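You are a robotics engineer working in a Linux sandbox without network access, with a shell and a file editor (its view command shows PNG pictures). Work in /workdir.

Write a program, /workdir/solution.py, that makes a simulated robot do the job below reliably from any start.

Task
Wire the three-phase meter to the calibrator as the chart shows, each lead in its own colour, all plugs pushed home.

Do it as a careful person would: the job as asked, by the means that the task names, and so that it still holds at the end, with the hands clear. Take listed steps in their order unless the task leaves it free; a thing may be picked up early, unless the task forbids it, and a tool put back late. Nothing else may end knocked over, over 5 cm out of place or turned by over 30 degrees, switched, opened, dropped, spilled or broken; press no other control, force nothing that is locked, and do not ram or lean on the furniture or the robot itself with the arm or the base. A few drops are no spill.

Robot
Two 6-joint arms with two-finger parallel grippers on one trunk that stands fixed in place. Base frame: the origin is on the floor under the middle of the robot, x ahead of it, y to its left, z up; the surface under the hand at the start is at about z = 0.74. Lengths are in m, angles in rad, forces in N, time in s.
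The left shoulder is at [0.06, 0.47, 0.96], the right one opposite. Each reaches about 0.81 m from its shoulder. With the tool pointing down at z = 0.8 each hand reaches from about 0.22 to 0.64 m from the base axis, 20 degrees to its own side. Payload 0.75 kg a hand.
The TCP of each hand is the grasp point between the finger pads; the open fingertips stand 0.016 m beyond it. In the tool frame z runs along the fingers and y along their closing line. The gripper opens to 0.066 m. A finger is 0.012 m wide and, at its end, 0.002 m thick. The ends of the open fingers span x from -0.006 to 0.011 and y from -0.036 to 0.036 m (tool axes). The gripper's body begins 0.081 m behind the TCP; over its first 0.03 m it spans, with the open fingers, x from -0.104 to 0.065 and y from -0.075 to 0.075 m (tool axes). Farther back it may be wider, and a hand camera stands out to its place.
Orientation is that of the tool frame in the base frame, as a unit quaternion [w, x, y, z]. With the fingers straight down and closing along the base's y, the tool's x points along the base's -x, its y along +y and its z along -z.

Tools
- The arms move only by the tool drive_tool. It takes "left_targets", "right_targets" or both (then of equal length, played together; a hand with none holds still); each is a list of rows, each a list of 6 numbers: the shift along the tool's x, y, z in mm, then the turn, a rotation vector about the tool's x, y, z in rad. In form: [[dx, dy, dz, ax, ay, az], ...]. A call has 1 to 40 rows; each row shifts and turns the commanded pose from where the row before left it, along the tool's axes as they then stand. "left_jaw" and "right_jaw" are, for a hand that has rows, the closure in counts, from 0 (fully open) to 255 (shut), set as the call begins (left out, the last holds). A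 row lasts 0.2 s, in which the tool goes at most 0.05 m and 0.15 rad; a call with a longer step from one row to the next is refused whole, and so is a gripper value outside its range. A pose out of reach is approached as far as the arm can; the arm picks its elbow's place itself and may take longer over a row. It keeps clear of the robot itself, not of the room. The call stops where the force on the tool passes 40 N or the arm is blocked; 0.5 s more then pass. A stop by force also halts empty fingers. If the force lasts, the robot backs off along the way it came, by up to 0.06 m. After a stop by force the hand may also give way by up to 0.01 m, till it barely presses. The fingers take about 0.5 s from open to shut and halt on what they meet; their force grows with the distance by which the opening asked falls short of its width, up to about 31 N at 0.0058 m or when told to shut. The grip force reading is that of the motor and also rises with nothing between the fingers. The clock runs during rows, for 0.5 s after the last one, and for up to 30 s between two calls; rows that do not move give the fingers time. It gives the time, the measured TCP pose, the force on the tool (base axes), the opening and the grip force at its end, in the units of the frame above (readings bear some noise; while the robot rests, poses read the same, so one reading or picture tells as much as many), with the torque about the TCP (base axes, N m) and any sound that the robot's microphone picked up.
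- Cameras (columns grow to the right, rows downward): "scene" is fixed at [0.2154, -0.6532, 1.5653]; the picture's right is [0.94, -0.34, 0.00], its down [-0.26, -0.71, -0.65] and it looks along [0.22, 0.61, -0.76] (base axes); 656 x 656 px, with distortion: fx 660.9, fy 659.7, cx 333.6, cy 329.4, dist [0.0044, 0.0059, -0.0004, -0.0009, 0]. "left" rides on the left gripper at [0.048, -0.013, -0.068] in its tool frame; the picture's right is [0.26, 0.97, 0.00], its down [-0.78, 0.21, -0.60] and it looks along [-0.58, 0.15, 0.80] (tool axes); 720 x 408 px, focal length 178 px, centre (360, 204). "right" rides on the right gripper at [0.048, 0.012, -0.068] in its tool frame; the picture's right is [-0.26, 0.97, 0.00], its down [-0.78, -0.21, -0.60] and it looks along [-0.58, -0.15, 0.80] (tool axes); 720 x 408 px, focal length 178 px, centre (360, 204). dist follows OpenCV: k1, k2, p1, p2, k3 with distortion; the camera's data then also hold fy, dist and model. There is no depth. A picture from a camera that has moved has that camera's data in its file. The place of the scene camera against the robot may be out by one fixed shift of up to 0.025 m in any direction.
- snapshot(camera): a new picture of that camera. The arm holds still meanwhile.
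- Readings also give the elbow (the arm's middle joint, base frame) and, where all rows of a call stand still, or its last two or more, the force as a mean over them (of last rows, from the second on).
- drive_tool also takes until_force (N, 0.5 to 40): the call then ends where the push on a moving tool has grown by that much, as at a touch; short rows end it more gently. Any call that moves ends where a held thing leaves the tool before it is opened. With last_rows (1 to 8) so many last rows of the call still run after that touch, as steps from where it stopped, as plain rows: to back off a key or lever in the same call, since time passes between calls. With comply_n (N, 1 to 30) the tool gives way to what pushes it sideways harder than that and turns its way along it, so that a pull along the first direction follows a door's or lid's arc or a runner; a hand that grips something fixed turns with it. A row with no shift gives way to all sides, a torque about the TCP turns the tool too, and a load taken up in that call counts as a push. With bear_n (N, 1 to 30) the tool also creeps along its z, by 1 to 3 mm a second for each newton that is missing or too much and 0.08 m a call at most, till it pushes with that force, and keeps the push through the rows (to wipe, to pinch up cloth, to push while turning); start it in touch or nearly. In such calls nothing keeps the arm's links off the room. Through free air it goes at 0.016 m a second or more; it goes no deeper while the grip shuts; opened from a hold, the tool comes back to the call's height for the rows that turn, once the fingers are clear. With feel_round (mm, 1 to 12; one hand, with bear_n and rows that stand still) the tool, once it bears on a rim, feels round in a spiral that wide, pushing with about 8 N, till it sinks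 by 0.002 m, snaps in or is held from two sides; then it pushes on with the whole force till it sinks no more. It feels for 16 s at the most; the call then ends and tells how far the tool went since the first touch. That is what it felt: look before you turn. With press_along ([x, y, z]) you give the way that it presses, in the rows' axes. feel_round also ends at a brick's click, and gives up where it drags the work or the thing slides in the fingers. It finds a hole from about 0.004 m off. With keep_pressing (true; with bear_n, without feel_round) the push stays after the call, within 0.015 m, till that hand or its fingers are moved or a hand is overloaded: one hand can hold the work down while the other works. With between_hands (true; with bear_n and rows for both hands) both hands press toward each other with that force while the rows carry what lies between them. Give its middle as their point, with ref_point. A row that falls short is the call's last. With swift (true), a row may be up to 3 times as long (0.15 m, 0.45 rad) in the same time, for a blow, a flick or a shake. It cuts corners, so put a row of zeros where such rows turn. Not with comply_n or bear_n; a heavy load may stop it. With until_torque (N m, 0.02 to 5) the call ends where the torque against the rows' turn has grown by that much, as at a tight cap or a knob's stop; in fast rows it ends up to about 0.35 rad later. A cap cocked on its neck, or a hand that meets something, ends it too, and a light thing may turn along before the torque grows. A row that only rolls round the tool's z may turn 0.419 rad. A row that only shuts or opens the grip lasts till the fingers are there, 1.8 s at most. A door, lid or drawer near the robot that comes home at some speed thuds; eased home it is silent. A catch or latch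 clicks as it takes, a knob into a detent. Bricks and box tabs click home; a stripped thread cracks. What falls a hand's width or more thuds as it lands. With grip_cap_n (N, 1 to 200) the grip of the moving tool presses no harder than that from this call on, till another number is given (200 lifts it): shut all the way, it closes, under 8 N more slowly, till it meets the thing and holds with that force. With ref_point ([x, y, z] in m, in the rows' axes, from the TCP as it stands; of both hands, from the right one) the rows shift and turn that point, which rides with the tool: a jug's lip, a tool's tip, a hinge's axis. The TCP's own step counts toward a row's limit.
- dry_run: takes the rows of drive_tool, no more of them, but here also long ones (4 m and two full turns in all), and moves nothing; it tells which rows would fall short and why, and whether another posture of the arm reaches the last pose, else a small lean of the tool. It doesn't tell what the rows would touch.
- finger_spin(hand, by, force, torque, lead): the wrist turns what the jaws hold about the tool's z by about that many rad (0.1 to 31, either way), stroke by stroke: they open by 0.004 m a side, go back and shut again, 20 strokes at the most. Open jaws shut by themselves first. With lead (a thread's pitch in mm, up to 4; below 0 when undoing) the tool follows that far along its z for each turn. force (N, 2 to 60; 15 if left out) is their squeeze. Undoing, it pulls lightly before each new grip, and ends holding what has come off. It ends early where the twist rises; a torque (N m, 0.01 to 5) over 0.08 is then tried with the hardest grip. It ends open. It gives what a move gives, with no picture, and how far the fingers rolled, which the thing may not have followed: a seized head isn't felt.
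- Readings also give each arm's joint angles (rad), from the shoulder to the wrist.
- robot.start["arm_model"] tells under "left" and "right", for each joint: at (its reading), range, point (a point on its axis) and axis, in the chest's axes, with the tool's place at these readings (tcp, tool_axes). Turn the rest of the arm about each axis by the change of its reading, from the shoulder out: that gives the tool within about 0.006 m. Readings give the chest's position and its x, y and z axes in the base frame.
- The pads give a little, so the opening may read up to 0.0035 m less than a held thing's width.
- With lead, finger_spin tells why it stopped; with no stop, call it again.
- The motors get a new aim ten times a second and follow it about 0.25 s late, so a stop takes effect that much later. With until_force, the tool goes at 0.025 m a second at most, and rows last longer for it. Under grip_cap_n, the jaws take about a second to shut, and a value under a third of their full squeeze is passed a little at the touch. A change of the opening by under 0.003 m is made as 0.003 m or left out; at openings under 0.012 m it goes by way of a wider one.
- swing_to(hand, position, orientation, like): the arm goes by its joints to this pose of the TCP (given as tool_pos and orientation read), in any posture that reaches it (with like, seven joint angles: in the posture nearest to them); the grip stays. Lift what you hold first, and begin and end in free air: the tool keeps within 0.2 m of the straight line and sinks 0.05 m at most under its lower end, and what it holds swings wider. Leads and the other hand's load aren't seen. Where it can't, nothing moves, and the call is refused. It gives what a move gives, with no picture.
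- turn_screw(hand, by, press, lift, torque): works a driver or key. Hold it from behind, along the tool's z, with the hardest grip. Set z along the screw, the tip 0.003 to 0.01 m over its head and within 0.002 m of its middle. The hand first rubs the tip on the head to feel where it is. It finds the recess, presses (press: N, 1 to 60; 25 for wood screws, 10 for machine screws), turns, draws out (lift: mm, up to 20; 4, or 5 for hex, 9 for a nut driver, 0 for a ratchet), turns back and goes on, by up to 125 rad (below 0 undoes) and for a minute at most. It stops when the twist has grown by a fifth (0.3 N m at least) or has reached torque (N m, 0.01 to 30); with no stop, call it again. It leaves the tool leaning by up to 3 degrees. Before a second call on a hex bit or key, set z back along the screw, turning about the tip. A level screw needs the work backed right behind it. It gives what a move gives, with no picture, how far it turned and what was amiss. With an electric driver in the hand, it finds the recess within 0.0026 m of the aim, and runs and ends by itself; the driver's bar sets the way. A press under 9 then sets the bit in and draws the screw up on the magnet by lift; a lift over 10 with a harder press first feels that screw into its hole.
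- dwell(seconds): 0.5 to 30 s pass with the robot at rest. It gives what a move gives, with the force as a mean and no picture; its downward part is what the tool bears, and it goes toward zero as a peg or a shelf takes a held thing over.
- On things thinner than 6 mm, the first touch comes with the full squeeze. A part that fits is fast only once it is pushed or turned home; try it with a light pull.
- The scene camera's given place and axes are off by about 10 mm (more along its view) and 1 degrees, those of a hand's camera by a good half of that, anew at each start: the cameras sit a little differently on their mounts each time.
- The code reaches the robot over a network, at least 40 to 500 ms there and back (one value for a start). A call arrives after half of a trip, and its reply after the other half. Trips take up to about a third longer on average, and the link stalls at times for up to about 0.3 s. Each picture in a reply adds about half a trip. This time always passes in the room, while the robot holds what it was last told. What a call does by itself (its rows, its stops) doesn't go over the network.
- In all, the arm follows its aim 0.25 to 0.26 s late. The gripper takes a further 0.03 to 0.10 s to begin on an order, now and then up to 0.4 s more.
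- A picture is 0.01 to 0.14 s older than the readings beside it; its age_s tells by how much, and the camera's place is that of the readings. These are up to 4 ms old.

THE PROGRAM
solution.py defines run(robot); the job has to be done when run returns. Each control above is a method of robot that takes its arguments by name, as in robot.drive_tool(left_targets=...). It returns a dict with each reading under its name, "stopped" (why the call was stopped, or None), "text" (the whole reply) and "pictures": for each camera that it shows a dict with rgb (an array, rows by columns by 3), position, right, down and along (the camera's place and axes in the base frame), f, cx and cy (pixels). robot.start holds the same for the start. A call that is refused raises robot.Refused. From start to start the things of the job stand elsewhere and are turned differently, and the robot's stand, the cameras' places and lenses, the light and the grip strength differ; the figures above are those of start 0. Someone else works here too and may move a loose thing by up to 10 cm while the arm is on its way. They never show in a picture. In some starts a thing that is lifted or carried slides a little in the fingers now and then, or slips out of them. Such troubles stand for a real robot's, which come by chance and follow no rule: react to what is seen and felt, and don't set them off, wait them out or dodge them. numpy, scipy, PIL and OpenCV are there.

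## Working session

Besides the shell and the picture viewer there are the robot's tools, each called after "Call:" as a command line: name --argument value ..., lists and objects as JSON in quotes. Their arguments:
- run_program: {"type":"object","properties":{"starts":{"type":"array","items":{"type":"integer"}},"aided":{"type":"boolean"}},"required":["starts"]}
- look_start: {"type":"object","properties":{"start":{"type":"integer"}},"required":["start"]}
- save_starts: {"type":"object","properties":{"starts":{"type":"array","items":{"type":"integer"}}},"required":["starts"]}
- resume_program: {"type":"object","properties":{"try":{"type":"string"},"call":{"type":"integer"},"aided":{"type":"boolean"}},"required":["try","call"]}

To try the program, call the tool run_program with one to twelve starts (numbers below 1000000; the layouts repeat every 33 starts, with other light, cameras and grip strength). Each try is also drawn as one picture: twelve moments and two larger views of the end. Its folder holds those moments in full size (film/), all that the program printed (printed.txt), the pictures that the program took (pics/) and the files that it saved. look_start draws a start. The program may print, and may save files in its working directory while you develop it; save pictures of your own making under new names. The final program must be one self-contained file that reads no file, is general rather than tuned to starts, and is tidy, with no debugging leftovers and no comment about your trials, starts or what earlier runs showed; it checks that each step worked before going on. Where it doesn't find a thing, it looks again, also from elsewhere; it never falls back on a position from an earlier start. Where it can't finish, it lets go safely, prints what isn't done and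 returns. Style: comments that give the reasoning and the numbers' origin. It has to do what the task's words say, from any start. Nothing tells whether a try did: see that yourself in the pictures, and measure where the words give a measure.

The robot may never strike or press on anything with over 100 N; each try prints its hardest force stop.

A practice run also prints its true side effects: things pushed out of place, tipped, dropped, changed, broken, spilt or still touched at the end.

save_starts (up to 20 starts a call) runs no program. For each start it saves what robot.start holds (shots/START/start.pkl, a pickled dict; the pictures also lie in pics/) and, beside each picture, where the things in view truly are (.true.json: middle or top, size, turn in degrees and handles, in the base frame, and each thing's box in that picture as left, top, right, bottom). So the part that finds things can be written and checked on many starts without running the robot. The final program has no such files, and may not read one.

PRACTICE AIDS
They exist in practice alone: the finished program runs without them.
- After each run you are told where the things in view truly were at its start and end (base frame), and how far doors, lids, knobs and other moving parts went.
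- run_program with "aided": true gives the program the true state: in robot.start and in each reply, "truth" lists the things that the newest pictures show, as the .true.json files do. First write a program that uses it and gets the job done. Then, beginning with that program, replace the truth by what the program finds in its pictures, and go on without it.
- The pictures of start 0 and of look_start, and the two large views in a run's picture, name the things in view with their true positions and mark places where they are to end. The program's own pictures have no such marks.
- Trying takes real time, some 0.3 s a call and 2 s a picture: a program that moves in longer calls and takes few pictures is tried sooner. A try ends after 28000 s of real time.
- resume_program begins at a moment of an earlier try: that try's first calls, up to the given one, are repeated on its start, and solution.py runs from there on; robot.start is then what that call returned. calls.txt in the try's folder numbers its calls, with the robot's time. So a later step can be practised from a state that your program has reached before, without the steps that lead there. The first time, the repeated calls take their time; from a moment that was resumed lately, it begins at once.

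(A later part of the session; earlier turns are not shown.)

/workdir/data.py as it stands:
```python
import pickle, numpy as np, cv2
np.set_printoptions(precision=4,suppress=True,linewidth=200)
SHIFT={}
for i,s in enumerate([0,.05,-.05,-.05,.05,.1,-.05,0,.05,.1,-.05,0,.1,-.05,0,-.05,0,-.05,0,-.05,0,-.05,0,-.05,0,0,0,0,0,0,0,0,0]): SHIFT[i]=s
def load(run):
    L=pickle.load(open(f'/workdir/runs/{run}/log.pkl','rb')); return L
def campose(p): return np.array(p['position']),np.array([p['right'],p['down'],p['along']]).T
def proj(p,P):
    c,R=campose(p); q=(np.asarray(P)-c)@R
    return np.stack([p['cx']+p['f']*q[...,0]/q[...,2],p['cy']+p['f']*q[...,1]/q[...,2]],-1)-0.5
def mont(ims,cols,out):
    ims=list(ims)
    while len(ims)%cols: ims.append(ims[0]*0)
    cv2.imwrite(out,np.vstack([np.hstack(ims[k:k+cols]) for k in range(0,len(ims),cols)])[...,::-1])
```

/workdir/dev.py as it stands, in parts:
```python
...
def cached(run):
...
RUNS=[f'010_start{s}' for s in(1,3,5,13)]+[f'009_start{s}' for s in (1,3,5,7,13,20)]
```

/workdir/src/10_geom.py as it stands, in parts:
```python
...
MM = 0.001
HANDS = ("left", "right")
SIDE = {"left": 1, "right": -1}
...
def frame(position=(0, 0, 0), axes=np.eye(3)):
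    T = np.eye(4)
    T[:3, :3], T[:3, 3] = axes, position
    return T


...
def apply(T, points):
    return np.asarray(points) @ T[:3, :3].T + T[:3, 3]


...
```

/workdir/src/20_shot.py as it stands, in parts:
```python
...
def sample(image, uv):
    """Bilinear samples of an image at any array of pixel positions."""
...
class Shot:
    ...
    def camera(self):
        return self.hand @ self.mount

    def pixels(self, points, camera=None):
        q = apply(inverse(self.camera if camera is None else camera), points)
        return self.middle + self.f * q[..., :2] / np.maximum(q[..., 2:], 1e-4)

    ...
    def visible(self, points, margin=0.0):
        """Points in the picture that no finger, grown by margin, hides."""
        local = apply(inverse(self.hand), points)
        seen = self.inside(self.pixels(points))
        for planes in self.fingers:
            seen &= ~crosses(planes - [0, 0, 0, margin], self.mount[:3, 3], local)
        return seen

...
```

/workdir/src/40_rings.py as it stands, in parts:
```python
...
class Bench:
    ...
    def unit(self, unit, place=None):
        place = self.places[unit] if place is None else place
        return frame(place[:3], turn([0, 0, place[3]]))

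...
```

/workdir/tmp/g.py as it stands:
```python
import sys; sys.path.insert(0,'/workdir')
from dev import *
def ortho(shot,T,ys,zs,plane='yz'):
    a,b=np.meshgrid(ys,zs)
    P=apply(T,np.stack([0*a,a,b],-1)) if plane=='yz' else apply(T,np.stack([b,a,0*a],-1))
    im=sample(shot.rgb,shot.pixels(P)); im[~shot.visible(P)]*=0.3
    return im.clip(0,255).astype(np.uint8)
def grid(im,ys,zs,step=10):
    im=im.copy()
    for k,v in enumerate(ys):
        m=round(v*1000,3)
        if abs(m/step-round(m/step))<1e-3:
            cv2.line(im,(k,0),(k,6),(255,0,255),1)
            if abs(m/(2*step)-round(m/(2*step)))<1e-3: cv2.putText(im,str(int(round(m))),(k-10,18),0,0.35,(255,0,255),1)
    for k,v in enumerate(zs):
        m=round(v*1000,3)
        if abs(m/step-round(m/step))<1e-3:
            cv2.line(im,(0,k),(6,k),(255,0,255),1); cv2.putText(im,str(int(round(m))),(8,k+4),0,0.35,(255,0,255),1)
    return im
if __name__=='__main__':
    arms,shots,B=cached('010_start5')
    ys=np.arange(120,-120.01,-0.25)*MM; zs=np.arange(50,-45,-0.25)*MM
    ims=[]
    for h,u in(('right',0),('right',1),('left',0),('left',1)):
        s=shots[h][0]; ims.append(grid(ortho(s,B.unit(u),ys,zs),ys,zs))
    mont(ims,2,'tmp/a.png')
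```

View /workdir/tmp/a.png

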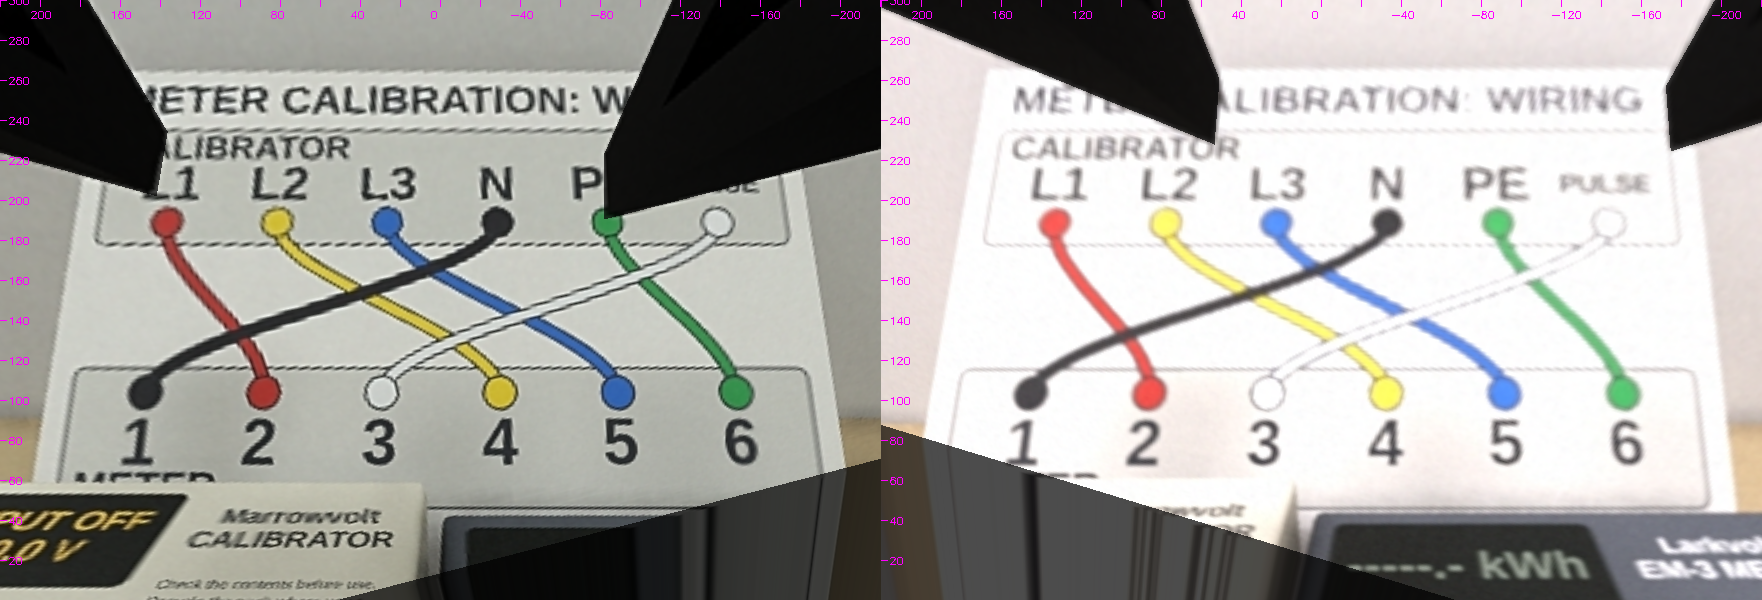

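```bash
cd /workdir && rm -f tmp/a.png && cat > tmp/g4.py <<'E'
import sys; sys.path.insert(0,'/workdir'); sys.path.insert(0,'/workdir/tmp')
from g import *
ims=[]
for run in ('010_start5','010_start3'):
  arms,shots,B=cached(run)
  for h in HANDS:
    s=shots[h][-1]; print(s.name,s.hand[:3,3],s.camera[:3,3],B.mat, s.truth)
    ys=np.arange(60,-60.01,-0.15)*MM; xs=np.arange(75,-25,-0.15)*MM
    u=0 if h=='left' else 1
    T=B.unit(u)@frame([0,SIDE[h]*.18,-.030])
    ims.append(grid(ortho(s,T,ys,xs,'xy'),ys,xs,3 if 0 else 15))
mont(ims,2,'tmp/a.png')
E
python tmp/g4.py
```

```text
pre [0.5572 0.3619 0.7883] [0.5027 0.3508 0.8376] 0.7495078318646096 [{'name': 'red lead', 'centre': [0.433, 0.341, 0.751], 'corners': [[0.34, 0.347, 0.75], [0.34, 0.335, 0.75], [0.53, 0.327, 0.754], [0.53, 0.355, 0.754]], 'top_z': 0.754}, {'name': 'red plug', 'centre': [0.559, 0.355, 0.754], 'size': [0.013, 0.013, 0.059], 'yaw': -90.0, 'tilt': 90, 'foot_top_z': [0.748, 0.761]}, {'name': 'red plug', 'centre': [0.559, 0.327, 0.754], 'size': [0.013, 0.013, 0.059], 'yaw': -90.0, 'tilt': 90, 'foot_top_z': [0.748, 0.761]}, {'name': 'yellow lead', 'centre': [0.434, -0.225, 0.751], 'corners': [[0.34, -0.219, 0.75], [0.34, -0.231, 0.75], [0.53, -0.239, 0.754], [0.53, -0.211, 0.754]], 'top_z': 0.754}, {'name': 'yellow plug', 'centre': [0.56, -0.211, 0.754], 'size': [0.013, 0.013, 0.059], 'yaw': -90.0, 'tilt': 90, 'foot_top_z': [0.748, 0.761]}, {'name': 'yellow plug', 'centre': [0.56, -0.239, 0.754], 'size': [0.013, 0.013, 0.059], 'yaw': -90.0, 'tilt': 90, 'foot_top_z': [0.748, 0.761]}, {'name': 'blue lead', 'centre': [0.433, 0.397, 0.751], 'corners': [[0.34, 0.403, 0.75], [0.34, 0.391, 0.75], [0.53, 0.383, 0.754], [0.53, 0.411, 0.754]], 'top_z': 0.754}, {'name': 'blue plug', 'centre': [0.559, 0.411, 0.754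], 'size': [0.013, 0.013, 0.059], 'yaw': -90.0, 'tilt': 90, 'foot_top_z': [0.748, 0.761]}, {'name': 'blue plug', 'centre': [0.559, 0.383, 0.754], 'size': [0.013, 0.013, 0.059], 'yaw': -90.0, 'tilt': 90, 'foot_top_z': [0.748, 0.761]}, {'name': 'black lead', 'centre': [0.434, -0.337, 0.751], 'corners': [[0.34, -0.331, 0.75], [0.34, -0.343, 0.75], [0.53, -0.351, 0.754], [0.53, -0.323, 0.754]], 'top_z': 0.754}, {'name': 'black plug', 'centre': [0.56, -0.323, 0.754], 'size': [0.013, 0.013, 0.059], 'yaw': -90.0, 'tilt': 90, 'foot_top_z': [0.748, 0.761]}, {'name': 'black plug', 'centre': [0.56, -0.351, 0.754], 'size': [0.013, 0.013, 0.059], 'yaw': -90.0, 'tilt': 90, 'foot_top_z': [0.748, 0.761]}, {'name': 'green lead', 'centre': [0.433, 0.285, 0.751], 'corners': [[0.34, 0.291, 0.75], [0.34, 0.279, 0.75], [0.53, 0.271, 0.754], [0.53, 0.299, 0.754]], 'top_z': 0.754}, {'name': 'green plug', 'centre': [0.559, 0.299, 0.754], 'size': [0.013, 0.013, 0.059], 'yaw': -90.0, 'tilt': 90, 'foot_top_z': [0.748, 0.761]}, {'name': 'green plug', 'centre': [0.559, 0.271, 0.754], 'size': [0.013, 0.013, 0.059], 'yaw': -90.0, 'tilt': 90, 'foot_top_z': [0.748, 0.761]}, {'name': 'white lead', 'centre': [0.434, -0.281, 0.751], 'corners': [[0.34, -0.275, 0.75], [0.34, -0.287, 0.75], [0.53, -0.295, 0.754], [0.53, -0.267, 0.754]], 'top_z': 0.754}]
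pre [ 0.5536 -0.2651  0.79  ] [ 0.49   -0.2586  0.8364] 0.7495078318646096 [{'name': 'red lead', 'centre': [0.433, 0.341, 0.751], 'corners': [[0.34, 0.347, 0.75], [0.34, 0.335, 0.75], [0.53, 0.327, 0.754], [0.53, 0.355, 0.754]], 'top_z': 0.754}, {'name': 'red plug', 'centre': [0.559, 0.355, 0.754], 'size': [0.013, 0.013, 0.059], 'yaw': -90.0, 'tilt': 90, 'foot_top_z': [0.748, 0.761]}, {'name': 'red plug', 'centre': [0.559, 0.327, 0.754], 'size': [0.013, 0.013, 0.059], 'yaw': -90.0, 'tilt': 90, 'foot_top_z': [0.748, 0.761]}, {'name': 'yellow lead', 'centre': [0.434, -0.225, 0.751], 'corners': [[0.34, -0.219, 0.75], [0.34, -0.231, 0.75], [0.53, -0.239, 0.754], [0.53, -0.211, 0.754]], 'top_z': 0.754}, {'name': 'yellow plug', 'centre': [0.56, -0.211, 0.754], 'size': [0.013, 0.013, 0.059], 'yaw': -90.0, 'tilt': 90, 'foot_top_z': [0.748, 0.761]}, {'name': 'yellow plug', 'centre': [0.56, -0.239, 0.754], 'size': [0.013, 0.013, 0.059], 'yaw': -90.0, 'tilt': 90, 'foot_top_z': [0.748, 0.761]}, {'name': 'blue lead', 'centre': [0.433, 0.397, 0.751], 'corners': [[0.34, 0.403, 0.75], [0.34, 0.391, 0.75], [0.53, 0.383, 0.754], [0.53, 0.411, 0.754]], 'top_z': 0.754}, {'name': 'blue plug', 'centre': [0.559, 0.411, 0.754], 'size': [0.013, 0.013, 0.059], 'yaw': -90.0, 'tilt': 90, 'foot_top_z': [0.748, 0.761]}, {'name': 'blue plug', 'centre': [0.559, 0.383, 0.754], 'size': [0.013, 0.013, 0.059], 'yaw': -90.0, 'tilt': 90, 'foot_top_z': [0.748, 0.761]}, {'name': 'black lead', 'centre': [0.434, -0.337, 0.751], 'corners': [[0.34, -0.331, 0.75], [0.34, -0.343, 0.75], [0.53, -0.351, 0.754], [0.53, -0.323, 0.754]], 'top_z': 0.754}, {'name': 'black plug', 'centre': [0.56, -0.323, 0.754], 'size': [0.013, 0.013, 0.059], 'yaw': -90.0, 'tilt': 90, 'foot_top_z': [0.748, 0.761]}, {'name': 'black plug', 'centre':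 [0.56, -0.351, 0.754], 'size': [0.013, 0.013, 0.059], 'yaw': -90.0, 'tilt': 90, 'foot_top_z': [0.748, 0.761]}, {'name': 'green lead', 'centre': [0.433, 0.285, 0.751], 'corners': [[0.34, 0.291, 0.75], [0.34, 0.279, 0.75], [0.53, 0.271, 0.754], [0.53, 0.299, 0.754]], 'top_z': 0.754}, {'name': 'green plug', 'centre': [0.559, 0.299, 0.754], 'size': [0.013, 0.013, 0.059], 'yaw': -90.0, 'tilt': 90, 'foot_top_z': [0.748, 0.761]}, {'name': 'green plug', 'centre': [0.559, 0.271, 0.754], 'size': [0.013, 0.013, 0.059], 'yaw': -90.0, 'tilt': 90, 'foot_top_z': [0.748, 0.761]}, {'name': 'white lead', 'centre': [0.434, -0.281, 0.751], 'corners': [[0.34, -0.275, 0.75], [0.34, -0.287, 0.75], [0.53, -0.295, 0.754], [0.53, -0.267, 0.754]], 'top_z': 0.754}]
pre [0.5554 0.2027 0.7868] [0.4898 0.1927 0.8449] 0.7496076222864321 [{'name': 'red lead', 'centre': [0.434, 0.191, 0.751], 'corners': [[0.34, 0.197, 0.75], [0.34, 0.185, 0.75], [0.53, 0.177, 0.754], [0.53, 0.205, 0.754]], 'top_z': 0.754}, {'name': 'red plug', 'centre': [0.559, 0.205, 0.754], 'size': [0.013, 0.013, 0.059], 'yaw': -90.0, 'tilt': 90, 'foot_top_z': [0.748, 0.761]}, {'name': 'red plug', 'centre': [0.559, 0.177, 0.754], 'size': [0.013, 0.013, 0.059], 'yaw': -90.0, 'tilt': 90, 'foot_top_z': [0.748, 0.761]}, {'name': 'yellow lead', 'centre': [0.434, -0.375, 0.751], 'corners': [[0.34, -0.369, 0.75], [0.34, -0.381, 0.75], [0.53, -0.389, 0.754], [0.53, -0.361, 0.754]], 'top_z': 0.754}, {'name': 'yellow plug', 'centre': [0.559, -0.361, 0.754], 'size': [0.013, 0.013, 0.059], 'yaw': -90.0, 'tilt': 90, 'foot_top_z': [0.748, 0.761]}, {'name': 'yellow plug', 'centre': [0.559, -0.389, 0.754], 'size': [0.013, 0.013, 0.059], 'yaw': -90.0, 'tilt': 90, 'foot_top_z': [0.748, 0.761]}, {'name': 'blue lead', 'centre': [0.434, 0.247, 0.751], 'corners':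 [[0.34, 0.253, 0.75], [0.34, 0.241, 0.75], [0.53, 0.233, 0.754], [0.53, 0.261, 0.754]], 'top_z': 0.754}, {'name': 'blue plug', 'centre': [0.559, 0.261, 0.754], 'size': [0.013, 0.013, 0.059], 'yaw': -90.0, 'tilt': 90, 'foot_top_z': [0.748, 0.761]}, {'name': 'blue plug', 'centre': [0.559, 0.233, 0.754], 'size': [0.013, 0.013, 0.059], 'yaw': -90.0, 'tilt': 90, 'foot_top_z': [0.748, 0.761]}, {'name': 'black lead', 'centre': [0.434, -0.487, 0.751], 'corners': [[0.34, -0.481, 0.75], [0.34, -0.493, 0.75], [0.53, -0.501, 0.754], [0.53, -0.473, 0.754]], 'top_z': 0.754}, {'name': 'black plug', 'centre': [0.559, -0.473, 0.754], 'size': [0.013, 0.013, 0.059], 'yaw': -90.0, 'tilt': 90, 'foot_top_z': [0.748, 0.761]}, {'name': 'black plug', 'centre': [0.559, -0.501, 0.754], 'size': [0.013, 0.013, 0.059], 'yaw': -90.0, 'tilt': 90, 'foot_top_z': [0.748, 0.761]}, {'name': 'green lead', 'centre': [0.434, 0.135, 0.751], 'corners': [[0.34, 0.141, 0.75], [0.34, 0.129, 0.75], [0.53, 0.121, 0.754], [0.53, 0.149, 0.754]], 'top_z': 0.754}, {'name': 'green plug', 'centre': [0.559, 0.149, 0.754], 'size': [0.013, 0.013, 0.059], 'yaw': -90.0, 'tilt': 90, 'foot_top_z': [0.748, 0.761]}, {'name': 'green plug', 'centre': [0.559, 0.121, 0.754], 'size': [0.013, 0.013, 0.059], 'yaw': -90.0, 'tilt': 90, 'foot_top_z': [0.748, 0.761]}, {'name': 'white lead', 'centre': [0.434, -0.431, 0.751], 'corners': [[0.34, -0.425, 0.75], [0.34, -0.437, 0.75], [0.53, -0.445, 0.754], [0.53, -0.417, 0.754]], 'top_z': 0.754}]
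pre [ 0.5506 -0.4186  0.7867] [ 0.4782 -0.4076  0.8404] 0.7496076222864321 [{'name': 'red lead', 'centre': [0.434, 0.191, 0.751], 'corners': [[0.34, 0.197, 0.75], [0.34, 0.185, 0.75], [0.53, 0.177, 0.754], [0.53, 0.205, 0.754]], 'top_z': 0.754}, {'name': 'red plug', 'centre': [0.559, 0.205, 0.754], 'size': [0.013, 0.013, 0.059], 'yaw': -90.0, 'tilt': 90, 'foot_top_z': [0.748, 0.761]}, {'name': 'red plug', 'centre': [0.559, 0.177, 0.754], 'size': [0.013, 0.013, 0.059], 'yaw': -90.0, 'tilt': 90, 'foot_top_z': [0.748, 0.761]}, {'name': 'yellow lead', 'centre': [0.434, -0.375, 0.751], 'corners': [[0.34, -0.369, 0.75], [0.34, -0.381, 0.75], [0.53, -0.389, 0.754], [0.53, -0.361, 0.754]], 'top_z': 0.754}, {'name': 'yellow plug', 'centre': [0.559, -0.361, 0.754], 'size': [0.013, 0.013, 0.059], 'yaw': -90.0, 'tilt': 90, 'foot_top_z': [0.748, 0.761]}, {'name': 'yellow plug', 'centre': [0.559, -0.389, 0.754], 'size': [0.013, 0.013, 0.059], 'yaw': -90.0, 'tilt': 90, 'foot_top_z': [0.748, 0.761]}, {'name': 'blue lead', 'centre': [0.434, 0.247, 0.751], 'corners': [[0.34, 0.253, 0.75], [0.34, 0.241, 0.75], [0.53, 0.233, 0.754], [0.53, 0.261, 0.754]], 'top_z': 0.754}, {'name': 'blue plug', 'centre': [0.559, 0.261, 0.754], 'size': [0.013, 0.013, 0.059], 'yaw': -90.0, 'tilt': 90, 'foot_top_z': [0.748, 0.761]}, {'name': 'blue plug', 'centre': [0.559, 0.233, 0.754], 'size': [0.013, 0.013, 0.059], 'yaw': -90.0, 'tilt': 90, 'foot_top_z': [0.748, 0.761]}, {'name': 'black lead', 'centre': [0.434, -0.487, 0.751], 'corners': [[0.34, -0.481, 0.75], [0.34, -0.493, 0.75], [0.53, -0.501, 0.754], [0.53, -0.473, 0.754]], 'top_z': 0.754}, {'name': 'black plug', 'centre': [0.559, -0.473, 0.754], 'size': [0.013, 0.013, 0.059], 'yaw': -90.0, 'tilt': 90, 'foot_top_z': [0.748, 0.761]}, {'name': 'black plug',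 'centre': [0.559, -0.501, 0.754], 'size': [0.013, 0.013, 0.059], 'yaw': -90.0, 'tilt': 90, 'foot_top_z': [0.748, 0.761]}, {'name': 'green lead', 'centre': [0.434, 0.135, 0.751], 'corners': [[0.34, 0.141, 0.75], [0.34, 0.129, 0.75], [0.53, 0.121, 0.754], [0.53, 0.149, 0.754]], 'top_z': 0.754}, {'name': 'green plug', 'centre': [0.559, 0.149, 0.754], 'size': [0.013, 0.013, 0.059], 'yaw': -90.0, 'tilt': 90, 'foot_top_z': [0.748, 0.761]}, {'name': 'green plug', 'centre': [0.559, 0.121, 0.754], 'size': [0.013, 0.013, 0.059], 'yaw': -90.0, 'tilt': 90, 'foot_top_z': [0.748, 0.761]}, {'name': 'white lead', 'centre': [0.434, -0.431, 0.751], 'corners': [[0.34, -0.425, 0.75], [0.34, -0.437, 0.75], [0.53, -0.445, 0.754], [0.53, -0.417, 0.754]], 'top_z': 0.754}]
```

View /workdir/tmp/a.png

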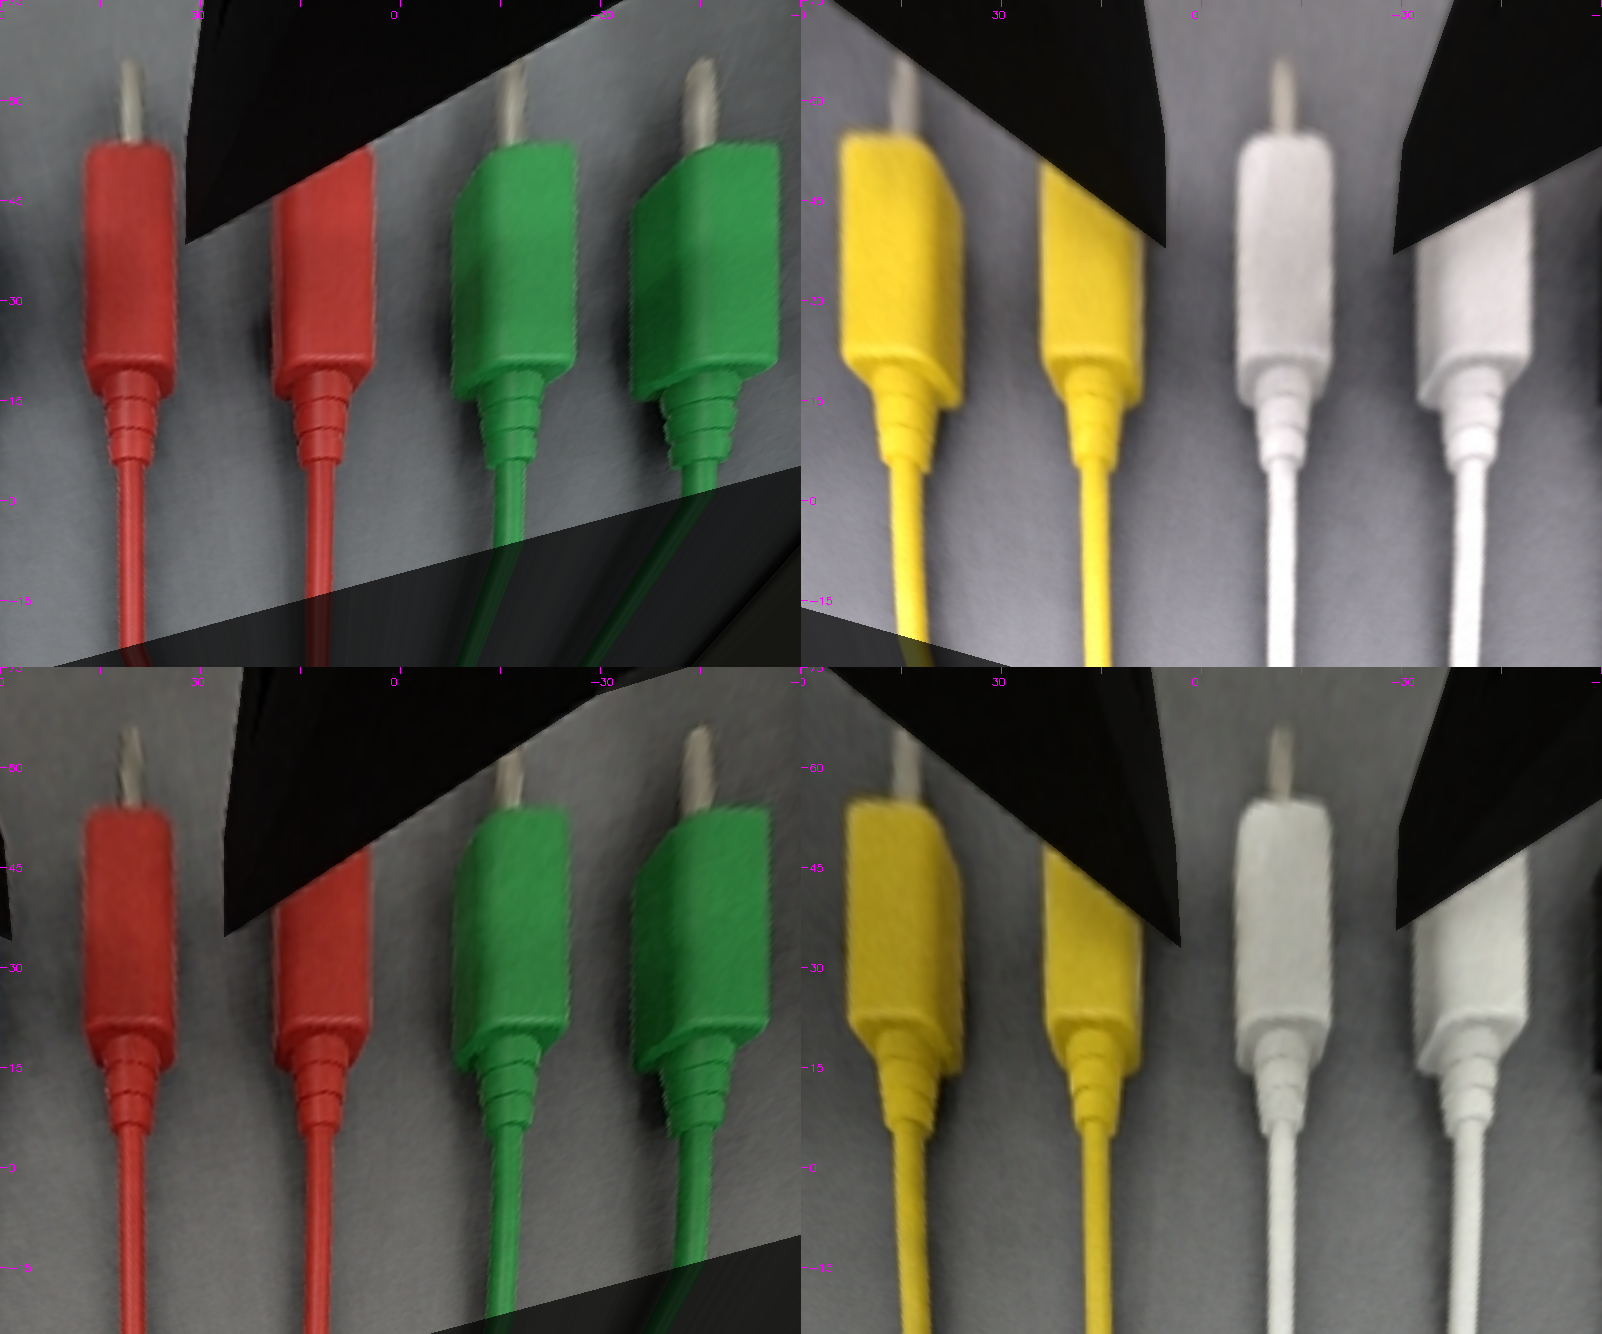

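```bash
cd /workdir && cat >> dev.py <<'E'
PLUG_Y={'blue':(.311,.283),'red':(.255,.227),'green':(.199,.171),'yellow':(-.311,-.339),'white':(-.367,-.395),'black':(-.423,-.451)}
def true_plugs(B,col):
    """initial plugs in the calibrated frame (relative to the units)"""
    if col in('blue','red','green'): T,y0=B.unit(0),.0345
    else: T,y0=B.unit(1),-.1755
    return [T@frame([.035,y-y0,-.030]) for y in PLUG_Y[col]]
E
cat > tmp/c.py <<'E'
import sys; sys.path.insert(0,'/workdir')
from dev import *
rows={c:[] for c in PLUG_Y}
for run in RUNS:
    arms,shots,B=cached(run)
    for h in HANDS:
        out=[]
        for s in shots[h]:
            if s.name not in('pre','pre2','top','leads0','leads1'): continue
            g=np.stack(np.meshgrid(np.arange(-.2,.05,.004),np.arange(0.11,.3,.004)*SIDE[h],[-.0365]),-1).reshape(-1,3)
            P=apply(B.unit(0 if h=='left' else 1),g); v=s.visible(P,2*MM)
            if v.sum()<200: continue
            mat=np.median(sample(s.rgb,s.pixels(P[v])),0); out.append(mat.round().astype(int).tolist())
            for c in PLUG_Y:
                if (PLUG_Y[c][0]>0)!=(h=='left'): continue
                for T in true_plugs(B,c):
                    p=apply(T,[[-5*MM,0,4*MM],[0,0,4*MM],[5*MM,0,4*MM]])
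                    if s.visible(p,2*MM).all() and np.linalg.norm(p[0]-s.camera[:3,3])<.22: rows[c].append(np.r_[sample(s.rgb,s.pixels(p)).mean(0)/mat,mat.mean()])
        print(run,h[0],out[:4])
for c in rows:
    r=np.array(rows[c]); print(c,len(r),'\n',np.percentile(r[:,:3],[0,10,50,90,100],axis=0).round(2).tolist())
E
python tmp/c.py
```

```text
010_start1 l [[175, 162, 149], [166, 153, 141], [168, 153, 142], [112, 111, 99]]
010_start1 r [[124, 138, 139], [123, 137, 139], [138, 154, 156], [109, 122, 109]]
010_start3 l [[111, 111, 107], [116, 112, 111], [130, 127, 125], [98, 102, 97]]
010_start3 r [[129, 130, 122], [137, 138, 131], [131, 132, 126], [100, 101, 87]]
010_start5 l [[139, 142, 145], [146, 148, 153], [137, 139, 143], [106, 113, 112]]
010_start5 r [[158, 154, 158], [156, 152, 153], [166, 163, 165], [133, 129, 121]]
010_start13 l [[115, 116, 110], [116, 115, 113], [135, 133, 131], [97, 102, 94]]
010_start13 r [[122, 121, 113], [118, 116, 108], [117, 116, 108], [96, 93, 77]]
009_start1 l [[166, 153, 141], [127, 123, 108], [116, 115, 103], [114, 113, 102]]
009_start1 r [[123, 136, 137], [124, 138, 129], [89, 100, 93], [101, 113, 104]]
009_start3 l [[122, 119, 118], [94, 95, 91], [90, 93, 89], [86, 89, 86]]
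009_start3 r [[127, 128, 121], [108, 109, 98], [103, 104, 90], [92, 92, 78]]
009_start5 l [[129, 130, 134], [107, 114, 112], [91, 98, 100], [83, 92, 93]]
009_start5 r [[164, 159, 159], [135, 130, 125], [131, 127, 121], [119, 115, 104]]
009_start7 l [[133, 129, 128], [103, 105, 99], [106, 108, 106], [93, 95, 94]]
009_start7 r [[133, 125, 113], [110, 103, 88], [108, 100, 83], [97, 91, 74]]
009_start13 l [[131, 131, 127], [94, 99, 92], [84, 92, 85], [82, 89, 83]]
009_start13 r [[120, 118, 109], [96, 94, 80], [92, 90, 75], [88, 86, 69]]
009_start20 l [[140, 135, 135], [115, 115, 111], [104, 106, 103], [96, 98, 96]]
009_start20 r [[118, 116, 112], [102, 101, 92], [84, 82, 74], [78, 77, 70]]
blue 70 
 [[0.57, 1.01, 1.78], [0.64, 1.09, 1.93], [0.78, 1.22, 2.1], [0.94, 1.32, 2.31], [1.03, 1.39, 2.49]]
red 73 
 [[1.66, 0.48, 0.4], [2.0, 0.61, 0.51], [2.19, 0.7, 0.62], [2.37, 0.8, 0.73], [2.46, 0.9, 0.85]]
green 76 
 [[0.46, 1.3, 0.63], [0.56, 1.4, 0.71], [0.63, 1.53, 0.8], [0.72, 1.66, 0.9], [0.78, 1.78, 0.98]]
yellow 72 
 [[1.32, 1.15, 0.21], [1.65, 1.42, 0.31], [1.88, 1.66, 0.41], [2.14, 1.87, 0.52], [2.28, 2.0, 0.67]]
white 70 
 [[1.47, 1.47, 1.59], [1.84, 1.84, 1.97], [2.09, 2.12, 2.3], [2.3, 2.33, 2.61], [2.44, 2.45, 2.74]]
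black 67 
 [[0.29, 0.3, 0.31], [0.37, 0.37, 0.41], [0.44, 0.44, 0.48], [0.57, 0.57, 0.61], [0.69, 0.7, 0.76]]
```

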